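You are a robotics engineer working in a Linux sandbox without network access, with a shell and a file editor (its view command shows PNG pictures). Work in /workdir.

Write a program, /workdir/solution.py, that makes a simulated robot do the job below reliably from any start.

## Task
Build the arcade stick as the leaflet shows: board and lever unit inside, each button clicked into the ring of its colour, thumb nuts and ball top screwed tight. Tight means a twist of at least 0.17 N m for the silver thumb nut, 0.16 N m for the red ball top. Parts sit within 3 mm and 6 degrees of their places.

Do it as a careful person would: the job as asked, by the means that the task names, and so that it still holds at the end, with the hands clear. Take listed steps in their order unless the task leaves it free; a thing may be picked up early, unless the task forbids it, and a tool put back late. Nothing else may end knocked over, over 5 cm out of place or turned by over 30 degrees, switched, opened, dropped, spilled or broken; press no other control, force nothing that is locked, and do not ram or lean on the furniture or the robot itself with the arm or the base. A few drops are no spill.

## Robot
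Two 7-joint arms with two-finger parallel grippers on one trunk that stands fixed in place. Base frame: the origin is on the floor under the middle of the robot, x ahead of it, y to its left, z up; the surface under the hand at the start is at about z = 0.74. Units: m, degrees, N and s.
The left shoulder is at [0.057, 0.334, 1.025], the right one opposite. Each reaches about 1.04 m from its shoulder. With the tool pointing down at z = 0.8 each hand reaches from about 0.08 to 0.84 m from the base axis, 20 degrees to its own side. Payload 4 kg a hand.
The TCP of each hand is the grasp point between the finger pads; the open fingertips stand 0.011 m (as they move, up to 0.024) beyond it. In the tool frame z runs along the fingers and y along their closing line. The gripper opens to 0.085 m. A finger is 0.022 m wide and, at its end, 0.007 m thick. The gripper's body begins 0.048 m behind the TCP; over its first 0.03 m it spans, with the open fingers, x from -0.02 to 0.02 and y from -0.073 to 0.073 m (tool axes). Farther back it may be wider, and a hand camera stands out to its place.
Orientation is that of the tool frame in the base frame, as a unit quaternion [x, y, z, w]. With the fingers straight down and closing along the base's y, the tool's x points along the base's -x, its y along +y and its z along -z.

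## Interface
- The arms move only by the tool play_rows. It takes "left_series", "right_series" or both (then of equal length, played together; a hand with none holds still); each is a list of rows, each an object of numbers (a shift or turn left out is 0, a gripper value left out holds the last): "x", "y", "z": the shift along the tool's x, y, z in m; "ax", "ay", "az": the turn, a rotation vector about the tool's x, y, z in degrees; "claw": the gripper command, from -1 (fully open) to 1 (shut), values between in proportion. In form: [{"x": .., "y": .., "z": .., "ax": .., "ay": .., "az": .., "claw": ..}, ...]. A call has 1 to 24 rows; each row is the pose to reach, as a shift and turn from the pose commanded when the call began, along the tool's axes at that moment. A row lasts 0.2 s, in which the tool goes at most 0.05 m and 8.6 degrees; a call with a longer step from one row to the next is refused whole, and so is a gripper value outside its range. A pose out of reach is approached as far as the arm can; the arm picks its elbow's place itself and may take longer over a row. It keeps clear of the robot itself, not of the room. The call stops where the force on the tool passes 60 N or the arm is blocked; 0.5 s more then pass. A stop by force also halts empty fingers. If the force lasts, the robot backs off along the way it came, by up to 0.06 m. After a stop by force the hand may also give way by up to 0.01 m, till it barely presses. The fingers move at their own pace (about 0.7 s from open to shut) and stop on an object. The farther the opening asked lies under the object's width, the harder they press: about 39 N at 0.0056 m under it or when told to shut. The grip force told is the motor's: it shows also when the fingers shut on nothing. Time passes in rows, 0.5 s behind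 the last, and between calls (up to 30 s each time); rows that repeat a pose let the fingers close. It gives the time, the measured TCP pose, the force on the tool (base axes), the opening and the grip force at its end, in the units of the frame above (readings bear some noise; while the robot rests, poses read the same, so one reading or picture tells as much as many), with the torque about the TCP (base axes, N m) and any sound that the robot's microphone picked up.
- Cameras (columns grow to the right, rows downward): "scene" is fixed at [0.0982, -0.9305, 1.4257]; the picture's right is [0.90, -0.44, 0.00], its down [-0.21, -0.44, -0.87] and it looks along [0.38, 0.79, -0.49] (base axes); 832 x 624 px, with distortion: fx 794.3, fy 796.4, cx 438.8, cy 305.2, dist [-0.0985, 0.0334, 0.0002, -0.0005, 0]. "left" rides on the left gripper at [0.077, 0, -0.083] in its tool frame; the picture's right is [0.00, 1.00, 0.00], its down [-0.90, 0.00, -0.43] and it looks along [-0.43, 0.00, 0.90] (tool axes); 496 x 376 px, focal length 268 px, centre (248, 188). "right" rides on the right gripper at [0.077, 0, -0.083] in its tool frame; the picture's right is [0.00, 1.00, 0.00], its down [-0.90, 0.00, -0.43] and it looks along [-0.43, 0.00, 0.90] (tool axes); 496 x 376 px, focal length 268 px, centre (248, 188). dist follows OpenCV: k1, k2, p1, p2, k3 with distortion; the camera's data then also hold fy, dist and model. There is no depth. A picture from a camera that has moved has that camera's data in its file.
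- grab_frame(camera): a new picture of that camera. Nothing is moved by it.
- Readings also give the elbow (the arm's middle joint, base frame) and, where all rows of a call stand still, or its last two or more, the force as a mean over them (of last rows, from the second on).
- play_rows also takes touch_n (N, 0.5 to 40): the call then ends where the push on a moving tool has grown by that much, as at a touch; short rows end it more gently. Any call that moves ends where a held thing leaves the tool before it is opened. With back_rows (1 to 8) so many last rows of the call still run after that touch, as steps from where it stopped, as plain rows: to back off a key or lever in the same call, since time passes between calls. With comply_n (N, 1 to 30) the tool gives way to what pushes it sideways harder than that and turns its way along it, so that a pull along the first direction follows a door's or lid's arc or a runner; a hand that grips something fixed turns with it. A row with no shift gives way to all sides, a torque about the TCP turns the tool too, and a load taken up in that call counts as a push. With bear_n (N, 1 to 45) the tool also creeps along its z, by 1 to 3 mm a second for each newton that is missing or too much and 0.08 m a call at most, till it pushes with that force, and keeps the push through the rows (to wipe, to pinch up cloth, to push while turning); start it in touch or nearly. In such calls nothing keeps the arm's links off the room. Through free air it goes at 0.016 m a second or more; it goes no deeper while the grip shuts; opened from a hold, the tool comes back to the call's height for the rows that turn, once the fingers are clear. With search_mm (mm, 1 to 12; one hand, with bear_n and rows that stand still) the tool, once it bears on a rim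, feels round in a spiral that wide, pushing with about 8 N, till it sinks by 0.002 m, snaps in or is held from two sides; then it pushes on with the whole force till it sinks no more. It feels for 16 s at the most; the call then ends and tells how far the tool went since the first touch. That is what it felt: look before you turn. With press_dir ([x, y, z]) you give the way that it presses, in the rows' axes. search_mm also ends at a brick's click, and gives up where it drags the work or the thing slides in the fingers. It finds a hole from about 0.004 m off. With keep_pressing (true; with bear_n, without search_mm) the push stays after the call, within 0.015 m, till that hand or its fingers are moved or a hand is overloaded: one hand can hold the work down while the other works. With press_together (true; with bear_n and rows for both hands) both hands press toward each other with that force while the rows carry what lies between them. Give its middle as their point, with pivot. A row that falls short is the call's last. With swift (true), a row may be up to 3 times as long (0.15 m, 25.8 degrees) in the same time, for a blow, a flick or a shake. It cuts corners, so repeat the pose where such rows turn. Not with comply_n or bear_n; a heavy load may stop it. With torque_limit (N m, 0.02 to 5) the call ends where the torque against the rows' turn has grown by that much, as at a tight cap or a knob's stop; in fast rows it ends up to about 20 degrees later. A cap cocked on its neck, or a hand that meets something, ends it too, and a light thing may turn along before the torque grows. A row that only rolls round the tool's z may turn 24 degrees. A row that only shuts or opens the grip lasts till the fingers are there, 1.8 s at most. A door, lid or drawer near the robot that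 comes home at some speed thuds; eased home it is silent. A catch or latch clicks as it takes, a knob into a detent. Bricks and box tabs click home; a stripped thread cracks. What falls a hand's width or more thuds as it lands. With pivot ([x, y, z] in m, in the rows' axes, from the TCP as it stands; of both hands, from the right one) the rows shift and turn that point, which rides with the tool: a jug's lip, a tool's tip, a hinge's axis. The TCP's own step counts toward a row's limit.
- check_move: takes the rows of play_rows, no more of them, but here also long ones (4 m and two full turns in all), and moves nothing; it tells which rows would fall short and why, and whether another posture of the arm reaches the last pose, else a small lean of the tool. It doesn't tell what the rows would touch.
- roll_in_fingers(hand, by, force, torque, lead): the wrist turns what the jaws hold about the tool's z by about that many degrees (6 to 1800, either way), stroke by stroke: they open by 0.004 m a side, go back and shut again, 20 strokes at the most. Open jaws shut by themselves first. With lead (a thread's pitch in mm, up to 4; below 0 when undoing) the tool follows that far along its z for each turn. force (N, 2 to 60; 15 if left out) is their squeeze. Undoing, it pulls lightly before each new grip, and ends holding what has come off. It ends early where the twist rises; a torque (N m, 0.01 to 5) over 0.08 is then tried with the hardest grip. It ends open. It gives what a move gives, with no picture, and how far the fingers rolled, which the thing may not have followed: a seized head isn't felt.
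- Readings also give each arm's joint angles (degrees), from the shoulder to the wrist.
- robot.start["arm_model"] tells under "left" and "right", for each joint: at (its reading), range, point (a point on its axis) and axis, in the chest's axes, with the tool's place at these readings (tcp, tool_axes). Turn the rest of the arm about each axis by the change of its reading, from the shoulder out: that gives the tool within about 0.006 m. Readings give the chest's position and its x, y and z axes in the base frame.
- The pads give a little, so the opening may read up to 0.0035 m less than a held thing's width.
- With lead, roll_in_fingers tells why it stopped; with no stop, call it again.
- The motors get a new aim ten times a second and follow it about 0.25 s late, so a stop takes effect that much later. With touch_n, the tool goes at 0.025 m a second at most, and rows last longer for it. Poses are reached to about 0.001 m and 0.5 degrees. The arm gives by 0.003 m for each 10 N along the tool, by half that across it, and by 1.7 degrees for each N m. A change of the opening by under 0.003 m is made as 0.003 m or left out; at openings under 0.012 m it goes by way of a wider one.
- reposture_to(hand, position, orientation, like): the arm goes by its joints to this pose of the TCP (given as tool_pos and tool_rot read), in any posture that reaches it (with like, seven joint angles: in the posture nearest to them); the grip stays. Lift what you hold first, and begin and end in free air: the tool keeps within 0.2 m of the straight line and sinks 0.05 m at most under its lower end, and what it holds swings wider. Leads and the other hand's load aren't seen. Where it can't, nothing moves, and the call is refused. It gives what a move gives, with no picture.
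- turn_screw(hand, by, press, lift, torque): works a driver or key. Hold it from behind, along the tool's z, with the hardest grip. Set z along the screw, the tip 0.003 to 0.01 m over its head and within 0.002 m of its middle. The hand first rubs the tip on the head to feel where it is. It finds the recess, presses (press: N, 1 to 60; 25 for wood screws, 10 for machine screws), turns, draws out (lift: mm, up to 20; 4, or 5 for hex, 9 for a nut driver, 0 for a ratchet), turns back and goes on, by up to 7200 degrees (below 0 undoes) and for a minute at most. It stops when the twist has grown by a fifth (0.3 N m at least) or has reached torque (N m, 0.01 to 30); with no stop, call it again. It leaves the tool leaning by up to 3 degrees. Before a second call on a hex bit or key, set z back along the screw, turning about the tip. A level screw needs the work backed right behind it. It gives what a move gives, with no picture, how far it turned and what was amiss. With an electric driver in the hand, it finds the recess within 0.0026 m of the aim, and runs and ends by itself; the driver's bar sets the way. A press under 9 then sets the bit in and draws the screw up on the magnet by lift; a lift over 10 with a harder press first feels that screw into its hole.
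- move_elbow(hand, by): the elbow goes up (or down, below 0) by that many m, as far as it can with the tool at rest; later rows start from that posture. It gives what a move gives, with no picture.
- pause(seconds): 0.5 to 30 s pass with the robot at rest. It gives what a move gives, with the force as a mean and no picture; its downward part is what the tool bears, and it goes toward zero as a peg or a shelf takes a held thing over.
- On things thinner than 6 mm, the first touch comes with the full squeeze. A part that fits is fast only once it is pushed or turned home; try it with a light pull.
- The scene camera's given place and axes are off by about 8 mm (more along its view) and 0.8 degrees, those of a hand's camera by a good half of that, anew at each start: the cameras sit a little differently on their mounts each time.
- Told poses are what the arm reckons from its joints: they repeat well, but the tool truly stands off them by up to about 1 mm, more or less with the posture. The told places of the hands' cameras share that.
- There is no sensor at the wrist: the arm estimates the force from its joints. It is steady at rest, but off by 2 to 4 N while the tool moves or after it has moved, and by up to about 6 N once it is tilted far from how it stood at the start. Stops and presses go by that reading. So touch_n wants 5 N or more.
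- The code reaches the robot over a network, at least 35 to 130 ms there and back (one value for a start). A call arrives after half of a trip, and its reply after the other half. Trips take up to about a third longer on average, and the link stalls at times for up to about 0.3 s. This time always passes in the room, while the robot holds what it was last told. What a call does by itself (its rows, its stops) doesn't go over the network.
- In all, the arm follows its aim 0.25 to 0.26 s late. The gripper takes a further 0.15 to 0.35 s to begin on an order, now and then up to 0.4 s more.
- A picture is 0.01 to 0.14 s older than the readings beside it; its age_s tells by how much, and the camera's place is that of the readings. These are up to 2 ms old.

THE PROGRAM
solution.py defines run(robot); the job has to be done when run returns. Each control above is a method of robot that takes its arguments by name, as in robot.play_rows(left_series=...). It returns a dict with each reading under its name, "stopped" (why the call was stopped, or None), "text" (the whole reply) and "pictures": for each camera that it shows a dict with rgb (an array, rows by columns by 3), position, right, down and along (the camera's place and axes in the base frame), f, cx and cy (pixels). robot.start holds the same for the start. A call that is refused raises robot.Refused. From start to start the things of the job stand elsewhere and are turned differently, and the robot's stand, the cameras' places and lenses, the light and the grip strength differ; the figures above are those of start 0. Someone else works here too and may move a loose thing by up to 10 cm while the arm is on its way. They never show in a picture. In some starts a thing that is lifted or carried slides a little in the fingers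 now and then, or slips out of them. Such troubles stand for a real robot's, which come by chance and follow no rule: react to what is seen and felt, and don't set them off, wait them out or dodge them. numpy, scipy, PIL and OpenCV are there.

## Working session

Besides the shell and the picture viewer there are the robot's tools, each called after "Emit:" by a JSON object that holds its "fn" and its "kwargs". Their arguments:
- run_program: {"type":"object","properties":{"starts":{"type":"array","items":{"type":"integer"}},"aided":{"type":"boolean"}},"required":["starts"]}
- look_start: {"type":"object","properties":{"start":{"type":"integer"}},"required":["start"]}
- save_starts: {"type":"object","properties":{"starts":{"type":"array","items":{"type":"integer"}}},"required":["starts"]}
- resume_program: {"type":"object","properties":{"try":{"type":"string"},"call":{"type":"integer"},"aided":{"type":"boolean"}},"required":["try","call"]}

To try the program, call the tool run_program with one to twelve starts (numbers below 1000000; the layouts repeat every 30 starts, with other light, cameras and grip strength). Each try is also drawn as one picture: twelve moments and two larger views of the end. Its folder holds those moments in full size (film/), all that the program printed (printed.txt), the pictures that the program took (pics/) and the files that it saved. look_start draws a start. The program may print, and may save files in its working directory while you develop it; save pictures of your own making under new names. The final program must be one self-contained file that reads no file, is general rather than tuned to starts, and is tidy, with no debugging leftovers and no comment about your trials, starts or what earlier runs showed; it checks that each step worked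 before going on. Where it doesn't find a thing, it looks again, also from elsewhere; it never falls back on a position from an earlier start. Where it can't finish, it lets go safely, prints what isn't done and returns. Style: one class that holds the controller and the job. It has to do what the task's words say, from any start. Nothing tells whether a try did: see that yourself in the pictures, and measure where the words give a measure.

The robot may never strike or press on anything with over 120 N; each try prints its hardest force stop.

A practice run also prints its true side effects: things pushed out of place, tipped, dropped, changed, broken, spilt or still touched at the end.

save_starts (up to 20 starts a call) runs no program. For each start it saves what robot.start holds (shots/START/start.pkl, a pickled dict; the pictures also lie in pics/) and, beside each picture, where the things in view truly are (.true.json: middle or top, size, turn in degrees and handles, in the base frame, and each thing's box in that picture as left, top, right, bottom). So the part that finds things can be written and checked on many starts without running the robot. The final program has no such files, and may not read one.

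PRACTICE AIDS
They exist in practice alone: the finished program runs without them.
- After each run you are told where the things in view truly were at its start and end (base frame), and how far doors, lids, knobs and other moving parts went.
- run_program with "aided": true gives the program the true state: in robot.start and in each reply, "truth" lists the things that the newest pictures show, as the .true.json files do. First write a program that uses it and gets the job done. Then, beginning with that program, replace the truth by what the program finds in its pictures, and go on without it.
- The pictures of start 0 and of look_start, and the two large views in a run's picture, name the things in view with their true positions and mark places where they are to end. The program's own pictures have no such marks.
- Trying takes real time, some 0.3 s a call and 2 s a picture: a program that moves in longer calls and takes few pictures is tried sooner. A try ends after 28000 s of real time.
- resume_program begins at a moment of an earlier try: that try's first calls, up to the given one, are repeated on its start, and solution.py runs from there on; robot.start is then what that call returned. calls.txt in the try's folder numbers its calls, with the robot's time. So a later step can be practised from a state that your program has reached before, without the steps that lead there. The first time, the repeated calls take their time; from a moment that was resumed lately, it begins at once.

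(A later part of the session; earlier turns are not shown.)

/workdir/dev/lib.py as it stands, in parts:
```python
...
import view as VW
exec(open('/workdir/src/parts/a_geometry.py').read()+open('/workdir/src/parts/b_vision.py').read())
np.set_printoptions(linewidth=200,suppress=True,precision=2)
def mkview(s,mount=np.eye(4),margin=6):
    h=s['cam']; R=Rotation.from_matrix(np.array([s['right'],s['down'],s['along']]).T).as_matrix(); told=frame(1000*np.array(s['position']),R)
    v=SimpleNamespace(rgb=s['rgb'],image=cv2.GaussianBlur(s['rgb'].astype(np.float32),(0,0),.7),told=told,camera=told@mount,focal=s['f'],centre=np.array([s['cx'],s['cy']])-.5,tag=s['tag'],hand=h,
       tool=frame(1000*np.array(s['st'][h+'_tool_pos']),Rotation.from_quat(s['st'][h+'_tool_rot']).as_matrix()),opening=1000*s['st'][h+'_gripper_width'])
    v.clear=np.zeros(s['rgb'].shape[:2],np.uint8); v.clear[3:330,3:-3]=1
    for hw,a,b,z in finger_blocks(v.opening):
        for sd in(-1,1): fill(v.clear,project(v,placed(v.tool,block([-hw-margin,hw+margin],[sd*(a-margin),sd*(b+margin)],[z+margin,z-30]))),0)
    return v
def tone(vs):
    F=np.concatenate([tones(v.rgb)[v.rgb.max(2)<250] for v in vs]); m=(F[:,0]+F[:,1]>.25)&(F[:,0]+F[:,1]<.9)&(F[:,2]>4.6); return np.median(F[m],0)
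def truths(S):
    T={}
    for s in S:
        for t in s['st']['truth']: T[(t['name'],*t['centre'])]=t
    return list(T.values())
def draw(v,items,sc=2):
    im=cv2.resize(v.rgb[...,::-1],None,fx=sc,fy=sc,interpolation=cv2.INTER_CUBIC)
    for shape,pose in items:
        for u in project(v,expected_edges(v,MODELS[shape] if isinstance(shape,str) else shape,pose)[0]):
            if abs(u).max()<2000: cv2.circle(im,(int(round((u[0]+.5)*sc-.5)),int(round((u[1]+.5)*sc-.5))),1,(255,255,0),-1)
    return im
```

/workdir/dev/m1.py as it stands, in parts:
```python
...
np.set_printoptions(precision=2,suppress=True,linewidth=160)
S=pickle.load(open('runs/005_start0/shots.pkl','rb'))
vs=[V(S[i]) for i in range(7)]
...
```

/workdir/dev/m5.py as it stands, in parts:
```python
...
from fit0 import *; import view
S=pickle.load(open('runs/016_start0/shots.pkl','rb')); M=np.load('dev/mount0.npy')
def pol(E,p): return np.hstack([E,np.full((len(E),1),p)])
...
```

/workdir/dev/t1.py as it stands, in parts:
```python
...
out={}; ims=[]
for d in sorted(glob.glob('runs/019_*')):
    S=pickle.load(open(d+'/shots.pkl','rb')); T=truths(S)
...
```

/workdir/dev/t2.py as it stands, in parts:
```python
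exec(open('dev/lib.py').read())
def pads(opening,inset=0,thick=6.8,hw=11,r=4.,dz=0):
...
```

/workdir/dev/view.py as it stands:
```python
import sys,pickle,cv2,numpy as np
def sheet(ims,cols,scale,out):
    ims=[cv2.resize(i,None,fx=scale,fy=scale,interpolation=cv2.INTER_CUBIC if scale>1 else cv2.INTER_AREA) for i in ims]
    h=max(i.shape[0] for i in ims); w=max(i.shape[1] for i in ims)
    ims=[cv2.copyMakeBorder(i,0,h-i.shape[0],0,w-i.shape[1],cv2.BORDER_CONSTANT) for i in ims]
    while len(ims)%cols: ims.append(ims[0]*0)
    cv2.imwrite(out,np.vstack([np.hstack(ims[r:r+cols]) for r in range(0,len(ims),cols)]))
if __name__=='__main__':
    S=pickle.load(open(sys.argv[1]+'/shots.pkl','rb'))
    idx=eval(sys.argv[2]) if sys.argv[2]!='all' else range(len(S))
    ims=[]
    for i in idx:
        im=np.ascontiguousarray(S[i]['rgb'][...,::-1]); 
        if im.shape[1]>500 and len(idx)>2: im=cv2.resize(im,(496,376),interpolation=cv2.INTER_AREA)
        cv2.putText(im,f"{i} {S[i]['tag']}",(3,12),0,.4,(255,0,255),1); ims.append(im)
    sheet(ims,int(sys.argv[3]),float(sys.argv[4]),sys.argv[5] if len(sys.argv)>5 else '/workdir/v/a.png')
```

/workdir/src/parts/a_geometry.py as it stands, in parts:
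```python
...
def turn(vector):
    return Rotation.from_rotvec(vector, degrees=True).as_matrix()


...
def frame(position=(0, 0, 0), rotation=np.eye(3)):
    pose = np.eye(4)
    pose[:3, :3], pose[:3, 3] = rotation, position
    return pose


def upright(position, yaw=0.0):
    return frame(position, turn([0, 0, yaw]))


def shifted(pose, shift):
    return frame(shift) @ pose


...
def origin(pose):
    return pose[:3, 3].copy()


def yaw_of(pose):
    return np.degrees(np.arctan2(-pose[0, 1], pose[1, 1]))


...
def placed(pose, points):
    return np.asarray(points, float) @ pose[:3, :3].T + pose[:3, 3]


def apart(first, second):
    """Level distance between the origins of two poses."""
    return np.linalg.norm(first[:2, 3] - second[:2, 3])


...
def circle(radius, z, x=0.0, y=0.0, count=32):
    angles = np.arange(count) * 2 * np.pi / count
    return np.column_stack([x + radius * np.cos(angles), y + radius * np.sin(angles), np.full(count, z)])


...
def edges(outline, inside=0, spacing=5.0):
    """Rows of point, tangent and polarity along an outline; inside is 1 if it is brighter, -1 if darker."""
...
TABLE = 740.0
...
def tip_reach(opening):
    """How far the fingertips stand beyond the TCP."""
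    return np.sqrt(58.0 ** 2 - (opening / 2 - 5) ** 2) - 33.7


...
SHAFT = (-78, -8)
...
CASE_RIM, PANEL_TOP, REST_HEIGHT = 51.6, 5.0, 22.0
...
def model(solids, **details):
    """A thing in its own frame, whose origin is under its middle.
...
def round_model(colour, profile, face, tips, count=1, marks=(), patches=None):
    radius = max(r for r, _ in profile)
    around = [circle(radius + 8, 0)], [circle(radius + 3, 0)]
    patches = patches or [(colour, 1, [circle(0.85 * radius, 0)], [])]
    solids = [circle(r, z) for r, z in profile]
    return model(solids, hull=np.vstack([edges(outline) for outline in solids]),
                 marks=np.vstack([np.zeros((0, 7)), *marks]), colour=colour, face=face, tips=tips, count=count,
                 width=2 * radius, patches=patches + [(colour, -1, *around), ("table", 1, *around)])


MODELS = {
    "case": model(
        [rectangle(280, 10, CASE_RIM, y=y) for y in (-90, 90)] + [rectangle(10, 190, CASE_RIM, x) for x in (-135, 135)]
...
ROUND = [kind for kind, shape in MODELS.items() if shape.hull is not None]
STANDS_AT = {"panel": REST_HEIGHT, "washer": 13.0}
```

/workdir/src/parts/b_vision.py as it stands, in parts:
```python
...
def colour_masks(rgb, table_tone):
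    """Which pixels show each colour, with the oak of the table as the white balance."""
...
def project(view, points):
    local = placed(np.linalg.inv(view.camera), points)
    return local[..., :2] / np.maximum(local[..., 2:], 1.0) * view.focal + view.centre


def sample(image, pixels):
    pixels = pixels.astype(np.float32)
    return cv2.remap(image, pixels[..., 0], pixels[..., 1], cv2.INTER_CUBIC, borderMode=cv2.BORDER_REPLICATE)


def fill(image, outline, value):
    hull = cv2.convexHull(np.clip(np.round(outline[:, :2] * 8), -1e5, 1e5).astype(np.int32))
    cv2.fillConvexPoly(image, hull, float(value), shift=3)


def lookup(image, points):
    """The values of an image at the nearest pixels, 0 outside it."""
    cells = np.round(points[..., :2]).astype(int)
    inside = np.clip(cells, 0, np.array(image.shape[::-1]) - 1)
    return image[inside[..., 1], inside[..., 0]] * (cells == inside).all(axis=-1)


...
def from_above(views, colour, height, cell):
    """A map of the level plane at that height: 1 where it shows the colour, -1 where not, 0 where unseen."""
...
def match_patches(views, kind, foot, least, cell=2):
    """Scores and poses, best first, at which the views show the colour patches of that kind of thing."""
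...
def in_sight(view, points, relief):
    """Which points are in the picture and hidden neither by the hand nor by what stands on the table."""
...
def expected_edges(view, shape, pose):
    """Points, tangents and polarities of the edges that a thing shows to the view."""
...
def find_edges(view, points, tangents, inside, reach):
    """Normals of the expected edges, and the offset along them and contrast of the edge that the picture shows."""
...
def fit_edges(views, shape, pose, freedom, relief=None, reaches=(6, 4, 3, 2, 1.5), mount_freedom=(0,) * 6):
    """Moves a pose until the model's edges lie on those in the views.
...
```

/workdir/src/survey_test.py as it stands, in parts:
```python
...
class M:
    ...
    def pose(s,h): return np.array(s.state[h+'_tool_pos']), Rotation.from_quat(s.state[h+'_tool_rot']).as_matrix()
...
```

```bash
cd /workdir && python - <<'EOF'
s=open('src/parts/a_geometry.py').read()
s=s.replace('''MODELS = {
    "case"''','''def pads_model(opening):
    """The outline of the two finger pads as the hand's own camera sees it, in the tool frame."""
    half, tip = opening / 2, tip_reach(opening)
    lines = np.array([[(-11, half, tip - 6), (-11, half, tip - 28)], [(6, half, tip), (-6, half, tip)],
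                      [(10.15, half + 1, tip - 0.85), (10.15, half + 4, tip - 0.85)]])
    rows = [[*point, *(end - start) / np.linalg.norm(end - start), -side]
            for side in (-1, 1) for start, end in lines * (1, side, 1) for point in np.linspace(start, end, 10)]
    return model([], marks=np.array(rows))


MODELS = {
    "case"''')
open('src/parts/a_geometry.py','w').write(s)
EOF
cat >> dev/lib.py <<'EOF'
def load(d):
    S=pickle.load(open(d+'/shots.pkl','rb')); V=[]
    for h in('left','right'):
        sv=[mkview(s) for s in S if s['cam']==h and s['tag']=='survey']; v=sv[0]; tn=tone(sv)
        v.image=np.minimum(np.max([x.image for x in sv],0),127); v.clear[:]=1
        r=fit_edges([v],pads_model(v.opening),v.tool,(0,)*6,mount_freedom=(5,5,8,0,0,0),reaches=(24,20,16,10,6,4,3,2,2))
        for s in S:
            if s['cam']==h: v=mkview(s,r.mount,1.5); v.masks=colour_masks(v.rgb,tn); V.append(v)
    return V,truths(S)
EOF
cat > dev/t3.py <<'EOF'
exec(open('dev/lib.py').read())
import collections
R=[]; ims=[]
for d in sorted(glob.glob('runs/019_*')):
    V,T=load(d); sv=[v for v in V if v.tag=='survey']
    big={k:upright((*1000*np.array(t['centre'][:2]),TABLE+STANDS_AT.get(k,0)),t['yaw']) for k in('case','panel','board','lever') for t in T if k in t['name']}
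    for v in V:
        for k,p in big.items():
            P=placed(p,np.vstack(MODELS[k].solids)); Q=P.copy(); Q[:,2]=p[2,3]; fill(v.clear,project(v,np.vstack([P,Q])),0)
    t0=time.time()
    for i,v in enumerate(V):
        for kind in ROUND:
            for sc,p in match_patches([v],kind,TABLE+STANDS_AT.get(kind,0),.2):
                sh=MODELS[kind]; r=fit_edges([v],sh,p,(4,4,0,0,0,0),reaches=(5,3,2,1.5)); n=len(expected_edges(v,sh,r.pose)[0])
                pr=lambda rad,z,c=32: sample(v.image,project(v,placed(r.pose,circle(rad,z,count=c)))[None])[0].mean(1)
                hole=pr(1,12.7).min()/np.median(pr(7,12.7))
                m=sh.marks; con=np.median(find_edges(v,placed(r.pose,m[:,:3]),m[:,3:6],m[:,6],1.5)[2]) if len(m) else 0
                e=edges(circle(12.5,28.5)); con2=find_edges(v,placed(r.pose,e[:,:3]),e[:,3:6],e[:,6],1.5)[2]
                R.append(dict(d=d,i=i,kind=kind,score=sc,xy=r.pose[:2,3],sup=r.support,seen=r.seen/n,hole=hole,con=con,con2=np.percentile(con2,25),dist=np.linalg.norm(origin(r.pose)-origin(v.camera)),tag=v.tag))
    print(d,time.time()-t0)
pickle.dump(R,open('dev/R.pkl','wb'))
EOF
python dev/t3.py | tail -2; cat > dev/t4.py <<'EOF'
exec(open('dev/lib.py').read())
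import collections
R=pickle.load(open('dev/R.pkl','rb')); D=collections.defaultdict(list)
for d in sorted({r['d'] for r in R}):
    T=truths(pickle.load(open(d+'/shots.pkl','rb'))); Q=[r for r in R if r['d']==d and r['seen']>.7]
    L=[(k,1000*np.array(t['centre'][:2])) for t in T for k in ROUND if (k+' arcade' in t['name'] or k in('nut','cover','washer','ball','white') and k in t['name'])]
    for k in('green','blue','red','yellow','ball','white'):
        while sum(l[0]==k for l in L)<MODELS[k].count:
            C=[r for r in Q if r['kind']==k and all(np.linalg.norm(r['xy']-l[1])>25 for l in L)]
            if not C: print('missing',d,k); break
            b=max(C,key=lambda r:r['score']+r['sup']); L.append((k,b['xy']))
            if b['score']<.75: print('weak',d,k,b)
    for r in Q:
        k,p=min(L,key=lambda l:np.linalg.norm(l[1]-r['xy'])); r['err']=np.linalg.norm(p-r['xy'])
        D[r['kind'],k if r['err']<18 else 'none'].append(r)
        if r['err']>=18 and r['sup']>.6 and r['score']>.4: print('FP',d[-2:],r['i'],r['kind'],r['xy'],round(r['score'],2),round(r['sup'],2),round(r['err']))
for k in sorted(D):
    print(f'{k[0]:7s}{k[1]:7s}{len(D[k]):4d}',*[f"{f} {np.percentile([r[f] for r in D[k]],[1,10,50,90,99] if f!='err' else [50,95])}" for f in('score','sup')+(('err',) if k[1]!='none' else ())+(('hole',) if k[0]=='nut' else ('con2',) if k[0]=='red' else ())])
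EOF
python dev/t4.py
```

```text
runs/019_start54 6.739384651184082
runs/019_start56 6.973469495773315
FP 31 9 cover [ 924.2  -234.75] 0.53 0.62 159
FP 34 9 cover [ 418.55 -225.27] 0.41 0.65 19
FP 35 8 cover [ 503.43 -246.16] 0.42 0.68 20
FP 38 9 cover [ 918.68 -244.47] 0.5 0.62 191
FP 41 8 cover [490.95 -76.51] 0.61 0.62 18
FP 41 8 cover [ 950.48 -126.81] 0.47 0.71 219
FP 44 8 cover [ 503.41 -276.64] 0.53 0.71 21
FP 48 8 cover [ 930.3  -125.81] 0.48 0.62 254
FP 54 10 cover [ 499.22 -345.52] 0.43 0.76 19
ball   ball     52 score [0.68 0.76 0.94 1.   1.  ] sup [0.5  0.63 0.84 0.98 1.  ] err [0.86 3.45]
ball   blue      2 score [0.33 0.33 0.33 0.33 0.33] sup [0.56 0.57 0.64 0.7  0.71] err [1.5  1.55]
ball   cover     1 score [0.33 0.33 0.33 0.33 0.33] sup [0.17 0.17 0.17 0.17 0.17] err [9.92 9.92]
ball   green     4 score [0.33 0.33 0.33 0.33 0.33] sup [0.6  0.61 0.67 0.8  0.84] err [0.97 2.1 ]
ball   none   1310 score [0.3  0.33 0.33 0.33 0.33] sup [0.   0.   0.11 0.24 0.35]
ball   nut      17 score [0.25 0.32 0.33 0.33 0.33] sup [0.23 0.27 0.4  0.47 0.55] err [5.77 8.66]
ball   red      78 score [0.36 0.67 0.93 1.   1.  ] sup [0.26 0.47 0.61 0.74 1.  ] err [1.86 5.67]
ball   washer    3 score [0.33 0.34 0.34 0.34 0.34] sup [0.47 0.48 0.5  0.52 0.53] err [1.9  2.31]
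ball   white    11 score [0.33 0.33 0.33 0.33 0.33] sup [0.19 0.2  0.38 0.54 0.7 ] err [ 5.74 13.45]
ball   yellow    2 score [0.33 0.33 0.33 0.33 0.33] sup [0.67 0.67 0.7  0.73 0.74] err [2.23 2.46]
blue   blue     77 score [0.52 0.63 0.84 0.98 1.  ] sup [0.56 0.64 0.71 0.77 0.96] err [1.41 3.37]
blue   cover     1 score [0.33 0.33 0.33 0.33 0.33] sup [0.16 0.16 0.16 0.16 0.16] err [9.09 9.09]
blue   green     3 score [0.33 0.33 0.33 0.33 0.33] sup [0.69 0.72 0.82 0.82 0.82] err [1.25 1.27]
blue   none   1396 score [0.3  0.33 0.33 0.33 0.33] sup [0.   0.01 0.09 0.24 0.36]
blue   nut      17 score [0.26 0.32 0.33 0.33 0.33] sup [0.18 0.2  0.31 0.49 0.64] err [5.06 9.01]
blue   white    11 score [0.33 0.33 0.33 0.33 0.33] sup [0.24 0.28 0.43 0.63 0.72] err [3.49 5.07]
blue   yellow    2 score [0.33 0.33 0.33 0.33 0.33] sup [0.89 0.89 0.91 0.92 0.92] err [0.89 1.05]
cover  blue     32 score [0.34 0.35 0.43 0.62 0.65] sup [0.38 0.47 0.64 0.7  0.76] err [14.88 17.51]
cover  cover    76 score [0.34 0.52 0.7  0.82 0.92] sup [0.14 0.22 0.56 1.   1.  ] err [ 3.94 10.63]
cover  green     9 score [0.34 0.41 0.48 0.63 0.68] sup [0.47 0.47 0.56 0.65 0.67] err [14.66 17.58]
cover  none    923 score [0.33 0.33 0.33 0.33 0.52] sup [0.   0.   0.15 0.38 0.67]
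cover  nut       2 score [0.35 0.36 0.4  0.44 0.45] sup [0.53 0.55 0.63 0.71 0.73] err [4.46 7.81]
cover  washer   79 score [0.34 0.34 0.37 0.4  0.43] sup [0.14 0.24 0.35 0.47 0.53] err [12.75 16.3 ]
green  cover     2 score [0.33 0.33 0.33 0.33 0.33] sup [0.16 0.17 0.19 0.21 0.22] err [8.36 9.02]
green  green    69 score [0.6  0.78 0.92 0.99 1.  ] sup [0.59 0.64 0.71 0.81 0.9 ] err [1.24 3.65]
green  none   1402 score [0.3  0.33 0.33 0.33 0.33] sup [0.   0.01 0.09 0.24 0.36]
green  nut      17 score [0.26 0.32 0.33 0.33 0.33] sup [0.18 0.2  0.31 0.49 0.64] err [5.06 9.01]
green  white    11 score [0.33 0.33 0.33 0.33 0.33] sup [0.24 0.28 0.43 0.63 0.72] err [3.49 5.07]
green  yellow    2 score [0.33 0.33 0.33 0.33 0.33] sup [0.89 0.89 0.91 0.92 0.92] err [0.89 1.05]
nut    cover     7 score [0.33 0.33 0.34 0.42 0.42] sup [0.26 0.3  0.37 0.42 0.45] err [5.12 6.77] hole [0.48 0.5  0.68 0.92 1.  ]
nut    none   1221 score [0.33 0.33 0.33 0.33 0.41] sup [0.   0.   0.09 0.26 0.41] hole [0.88 0.97 0.99 1.01 1.03]
nut    nut     130 score [0.62 0.81 0.99 1.   1.  ] sup [0.76 0.85 0.91 0.99 1.  ] err [1.59 3.46] hole [0.04 0.11 0.25 0.53 0.67]
nut    white    85 score [0.65 0.84 0.99 1.   1.  ] sup [0.33 0.47 0.6  0.68 0.7 ] err [ 6.49 13.6 ] hole [0.97 0.99 1.01 1.04 1.16]
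red    ball     52 score [0.65 0.73 0.92 1.   1.  ] sup [0.37 0.41 0.55 0.68 0.73] err [1.59 4.12] con2 [ 0.    0.    1.25  8.95 27.67]
red    cover     1 score [0.33 0.33 0.33 0.33 0.33] sup [0.16 0.16 0.16 0.16 0.16] err [9.09 9.09] con2 [1.28 1.28 1.28 1.28 1.28]
red    green     3 score [0.33 0.33 0.33 0.33 0.33] sup [0.69 0.72 0.82 0.82 0.82] err [1.25 1.27] con2 [14.74 16.3  23.23 23.74 23.86]
red    none   1341 score [0.3  0.33 0.33 0.33 0.33] sup [0.   0.01 0.09 0.24 0.36] con2 [0.48 0.76 1.36 2.12 3.21]
red    nut      17 score [0.26 0.32 0.33 0.33 0.33] sup [0.18 0.2  0.31 0.49 0.64] err [5.06 9.01] con2 [ 0.72  0.96  1.76 13.26 67.95]
red    red      74 score [0.56 0.73 0.92 0.99 1.  ] sup [0.6  0.65 0.73 0.81 0.94] err [1.48 3.31] con2 [11.7  15.71 31.83 43.33 50.98]
red    white     9 score [0.33 0.33 0.33 0.33 0.33] sup [0.24 0.28 0.43 0.6  0.63] err [3.49 4.59] con2 [ 1.28  1.49 13.84 37.83 49.41]
red    yellow    3 score [0.33 0.33 0.33 0.33 0.33] sup [0.84 0.85 0.89 0.92 0.92] err [0.71 1.04] con2 [22.02 23.04 27.56 33.31 34.61]
washer ball      1 score [0.33 0.33 0.33 0.33 0.33] sup [0.55 0.55 0.55 0.55 0.55] err [2.39 2.39]
washer blue     63 score [0.34 0.34 0.38 0.42 0.43] sup [0.21 0.29 0.38 0.5  0.55] err [3.74 8.75]
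washer cover    55 score [0.34 0.36 0.47 0.56 0.57] sup [0.11 0.17 0.23 0.34 0.38] err [12.68 15.77]
washer green    16 score [0.33 0.33 0.36 0.38 0.39] sup [0.26 0.27 0.41 0.52 0.61] err [3.19 6.78]
washer none   1341 score [0.24 0.33 0.33 0.33 0.36] sup [0.   0.   0.08 0.17 0.3 ]
washer nut      82 score [0.27 0.33 0.34 0.35 0.36] sup [0.14 0.21 0.31 0.41 0.49] err [ 7.31 10.62]
washer red       3 score [0.33 0.33 0.33 0.33 0.33] sup [0.46 0.46 0.48 0.48 0.48] err [2.14 4.43]
washer washer   47 score [0.42 0.64 0.87 0.97 0.99] sup [0.43 0.53 0.79 0.98 1.  ] err [1.47 3.15]
washer white    12 score [0.33 0.33 0.33 0.34 0.35] sup [0.24 0.26 0.32 0.38 0.45] err [ 7.22 14.08]
washer yellow    6 score [0.33 0.33 0.33 0.33 0.33] sup [0.32 0.34 0.38 0.41 0.42] err [3.12 6.27]
white  cover     8 score [0.33 0.34 0.34 0.4  0.4 ] sup [0.23 0.27 0.37 0.44 0.47] err [5.55 6.47]
white  none   1238 score [0.33 0.33 0.33 0.33 0.38] sup [0.   0.   0.09 0.27 0.44]
white  nut     125 score [0.55 0.82 0.96 1.   1.  ] sup [0.33 0.4  0.5  0.57 0.62] err [ 5.9  13.26]
white  washer    1 score [0.37 0.37 0.37 0.37 0.37] sup [0.51 0.51 0.51 0.51 0.51] err [7.86 7.86]
white  white    82 score [0.72 0.86 1.   1.   1.  ] sup [0.64 0.75 0.87 0.95 1.  ] err [0.91 4.13]
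yellow cover     1 score [0.33 0.33 0.33 0.33 0.33] sup [0.16 0.16 0.16 0.16 0.16] err [9.09 9.09]
yellow green    10 score [0.33 0.33 0.34 0.35 0.35] sup [0.59 0.6  0.66 0.82 0.82] err [1.46 3.58]
yellow none   1369 score [0.3  0.33 0.33 0.33 0.33] sup [0.   0.01 0.09 0.24 0.39]
yellow nut      17 score [0.26 0.32 0.33 0.33 0.33] sup [0.18 0.2  0.31 0.49 0.64] err [5.06 9.01]
yellow white     8 score [0.33 0.33 0.33 0.33 0.33] sup [0.24 0.29 0.43 0.6  0.63] err [3.56 4.62]
yellow yellow  100 score [0.44 0.61 0.89 0.98 1.  ] sup [0.35 0.63 0.75 0.85 0.97] err [1.34 9.5 ]
```

```bash
cd /workdir && sed -i 's/width=2 \* radius, patches=patches + \[/width=2 * radius, patches=2 * patches + [/' src/parts/a_geometry.py && cat > dev/t5.py <<'EOF'
exec(open('dev/lib.py').read())
m=np.load('dev/mount0.npy'); M0=frame(m[:3]*1000,turn(np.degrees(m[3:6])))
S=pickle.load(open('runs/016_start0/shots.pkl','rb')); V=[mkview(S[i],M0,1.5) for i in(7,11,15,16,17)]; tn=tone(V); ims=[]
for v in V:
    v.masks=colour_masks(v.rgb,tn)
    for kind in ROUND:
        for sc,p in match_patches([v],kind,TABLE+STANDS_AT.get(kind,0),.55):
            r=fit_edges([v],MODELS[kind],p,(4,4,0,0,0,0),reaches=(7,5,3,2,1.5))
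            if r.support<.5: continue
            c=((project(v,placed(r.pose,[0,0,MODELS[kind].face*.8]))+.5)*4).astype(int)+160
            im=cv2.copyMakeBorder(draw(v,[(kind,r.pose)],4),160,160,160,160,0)[c[1]-140:c[1]+140,c[0]-140:c[0]+140].copy(); cv2.putText(im,f'{kind} {sc:.2f} {r.support:.2f}',(3,14),0,.5,(255,0,255),1); ims.append(im)
VW.sheet(ims[:21],7,1,'v/a.png')
EOF
python dev/t5.py
```

```text
(no output)
```

View /workdir/v/a.png

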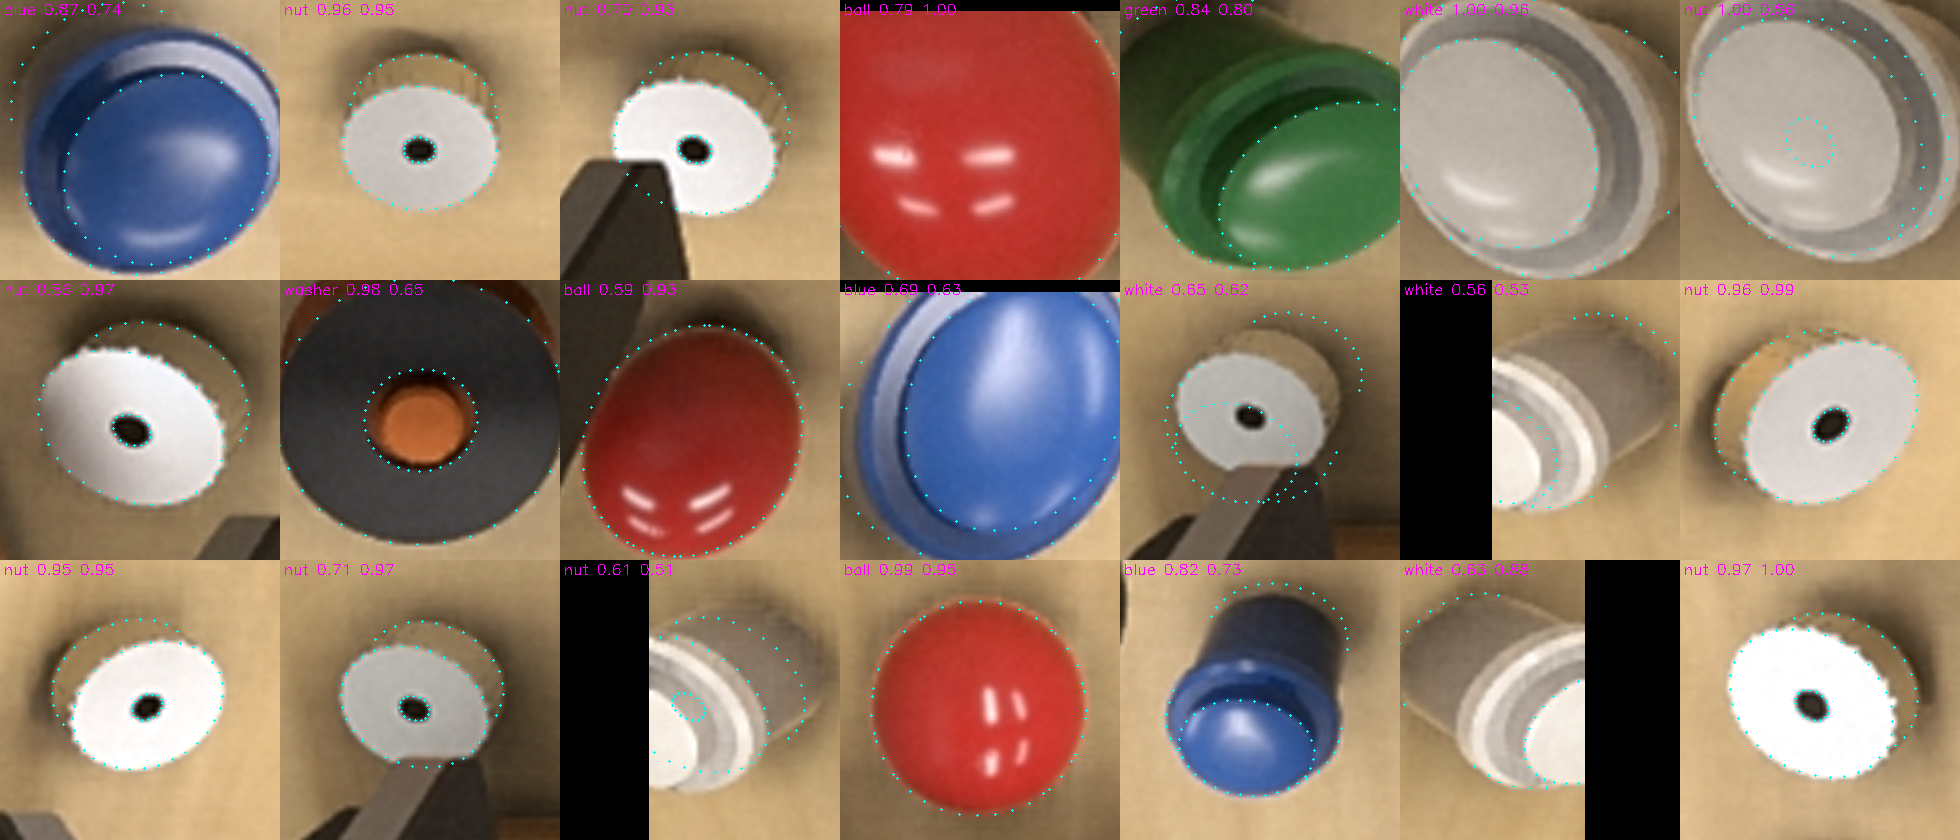

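```bash
cd /workdir && cat > dev/t6.py <<'EOF'
exec(open('dev/lib.py').read())
from scipy.optimize import least_squares
m=np.load('dev/mount0.npy'); M0=frame(m[:3]*1000,turn(np.degrees(m[3:6])))
S=pickle.load(open('runs/016_start0/shots.pkl','rb')); S5=pickle.load(open('runs/005_start0/shots.pkl','rb'))
V=[mkview(S[i],M0,2.5) for i in(7,8,11,12,15,16,17)]+[mkview(s,M0,2.5) for s in S5 if s['cam']=='left']; tn=tone(V)
for v in V: v.masks=colour_masks(v.rgb,tn)
P={'blue':(lambda x:[(x[0],0),(x[1],x[2]),(x[3],x[4]),(x[3],x[5]),(x[6],x[7])],[12.5,14.6,5,16.5,20.5,23,12.5,28.5],lambda x:[(x[6],x[7])]),
'white':(lambda x:[(x[0],0),(x[1],x[2]),(x[3],x[4]),(x[3],x[5]),(x[6],x[7])],[9.8,11.6,5,13.6,19.5,22.5,9.6,27.5],lambda x:[(x[6],x[7])]),
'nut':(lambda x:[(x[0],x[1]),(x[0],x[2])],[12.5,4,12.7,2.6],lambda x:[(x[0],x[2]),(x[3],x[2])]),
'ball':(lambda x:[(x[0]*np.cos(a),x[1]+x[0]*np.sin(a)) for a in np.radians(np.arange(-60,81,10))],[17.4,15.5],lambda x:[]),
'cover':(lambda x:[(x[0],0),(x[0],x[1])],[7,28.6],lambda x:[]),'washer':(lambda x:[(x[0],x[1]-2),(x[0],x[1])],[19,2],lambda x:[])}
P['green']=P['yellow']=P['blue']
for kind,(prof,x0,mk) in P.items():
    mod=lambda x:round_model('x',prof(x),0,0,marks=[edges(circle(*c)) for c in mk(x)]); x=np.array(x0,float); G=[]
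    for v in V:
        for sc,p in match_patches([v],kind,TABLE+STANDS_AT.get(kind,0),.5):
            d=origin(p)-origin(v.camera); d[2]=0; d/=np.linalg.norm(d)
            r=max((fit_edges([v],mod(x),shifted(p,d*k),(4,4,0,0,0,0),reaches=(7,5,3,2,1.5)) for k in(-8,-4,0,4,8)),key=lambda r:r.support)
            if r.support>.72 and r.seen>25:
                g=[g for g in G if apart(g[0],r.pose)<3]
                if g: g[0][1].append(v)
                else: G.append([r.pose,[v]])
    G=[g for g in G if len(g[1])>1]
    for it in range(4):
        O=[]
        for gi,g in enumerate(G):
            g[0]=fit_edges(g[1],mod(x),g[0],(2,2,0,0,0,0),reaches=(3,2)).pose
            for v in g[1]:
                sh=mod(x); idx=cv2.convexHull(project(v,placed(g[0],sh.hull[:,:3])).astype(np.float32),returnPoints=False).ravel()
                p,t,i=expected_edges(v,sh,g[0]); n,o,c=find_edges(v,p,t,i,2.5); ok=in_sight(v,p,None)&(c>8); O.append((gi,v,idx,project(v,p)+n*o[:,None],n,ok))
        def res(y):
            sh=mod(y); return np.concatenate([((project(v,placed(G[gi][0],np.vstack([sh.marks,sh.hull[idx]])[:,:3])+[*y[len(x)+2*gi:][:2],0])-u)*n).sum(1)[ok] for gi,v,idx,u,n,ok in O]+[(y[:len(x)]-x0)*.5])
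        r=least_squares(res,np.r_[x,np.zeros(2*len(G))],loss='cauchy',f_scale=.5,max_nfev=12); x=r.x[:len(x)]
    print(kind,x,[len(g[1]) for g in G],np.median(abs(r.fun)).round(2),np.mean(abs(r.fun)<.9).round(2))
EOF
time python dev/t6.py
```

```text
blue [12.25 13.45  0.87 16.63 22.11 22.35 12.61 27.89] [7] 0.22 0.87
white [ 9.43 11.48  2.4  13.72 20.64 22.86  9.66 28.29] [8] 0.21 0.89
nut [12.64  3.79 12.66  2.5 ] [9, 12, 9, 4] 0.19 0.96
ball [16.98 16.02] [6, 2] 0.29 0.84
cover [ 6.93 28.59] [8] 0.16 0.99
washer [18.93  1.78] [3] 0.19 0.9
green [11.92 14.49  3.55 16.46 20.72 23.03 12.56 28.56] [2] 0.13 0.9
yellow [12.5 14.6  5.  16.5 20.5 23.  12.5 28.5] [] 0.0 1.0
real	0m18.695s
user	0m21.037s
sys	0m0.598s
```

```bash
cd /workdir && cat > dev/t7.py <<'EOF'
exec(open('dev/lib.py').read())
ims=[];lev=[]
for d in sorted(glob.glob('runs/019_*')):
    V,T=load(d); sv=[v for v in V if v.tag=='survey']
    a=from_above(sv,'table',TABLE,5); p=from_above(sv,'pale',TABLE,5)
    ims.append(np.dstack([(p+1)*127,(a+1)*127,(a+1)*127]).astype(np.uint8)[::-1])
    t=[t for t in T if 'lever' in t['name']][0]; L=upright((*1000*np.array(t['centre'][:2]),TABLE),t['yaw'])
    for v in V:
        u=project(v,placed(L,[0,0,25])); c=placed(np.linalg.inv(L),origin(v.camera))
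        if lookup(v.clear,u) and 40<u[0]<456 and 40<u[1]<330 and np.hypot(*c[:2])>.55*c[2]:
            im=cv2.resize(v.rgb[int(u[1])-40:int(u[1])+40,int(u[0])-40:int(u[0])+40,::-1],(190,190),interpolation=cv2.INTER_CUBIC); az=np.degrees(np.arctan2(c[1],c[0])); cv2.putText(im,f'{az:.0f}',(3,14),0,.5,(255,0,255),1); lev.append((az,im))
lev.sort(key=lambda x:x[0]); print(len(lev))
VW.sheet(ims,6,1,'v/b.png'); VW.sheet([lev[int(i)][1] for i in np.linspace(0,len(lev)-1,12)],6,1,'v/c.png'); cv2.imwrite('v/a.png',cv2.resize(np.vstack([cv2.imread('v/b.png'),cv2.imread('v/c.png')]),None,fx=1.3,fy=1.3))
m=np.load('dev/mount0.npy'); M0=frame(m[:3]*1000,turn(np.degrees(m[3:6])))
S=pickle.load(open('runs/016_start0/shots.pkl','rb')); v=mkview(S[10],M0,2)
P=fit_edges([v],MODELS['panel'],upright((609.9,247.5,TABLE+CASE_RIM),-95.09),(2,2,1,0,0,1)); print(origin(P.pose),yaw_of(P.pose),P.support)
print([(r,int(np.median(sample(v.image,project(v,placed(P.pose,circle(r,5,*SHAFT,64)))[None])[0,:,1]))) for r in np.arange(34,39,.25).tolist()])
r=fit_edges([v],model([],marks=np.vstack([edges(circle(37.2,5,*SHAFT),1),edges(circle(35.8,5,*SHAFT),-1)])),P.pose,(2,2,0,0,0,0)); print(origin(np.linalg.inv(P.pose)@r.pose),r.support)
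EOF
python dev/t7.py
```

```text
19
[610.15 247.29 791.84] -95.2337108543492 0.796812749003984
[(34.0, 66), (34.25, 81), (34.5, 104), (34.75, 133), (35.0, 158), (35.25, 181), (35.5, 188), (35.75, 189), (36.0, 181), (36.25, 162), (36.5, 135), (36.75, 106), (37.0, 88), (37.25, 76), (37.5, 65), (37.75, 58), (38.0, 55), (38.25, 53), (38.5, 54), (38.75, 54)]
[ 0.08 -1.29  0.  ] 0.5178571428571429
```

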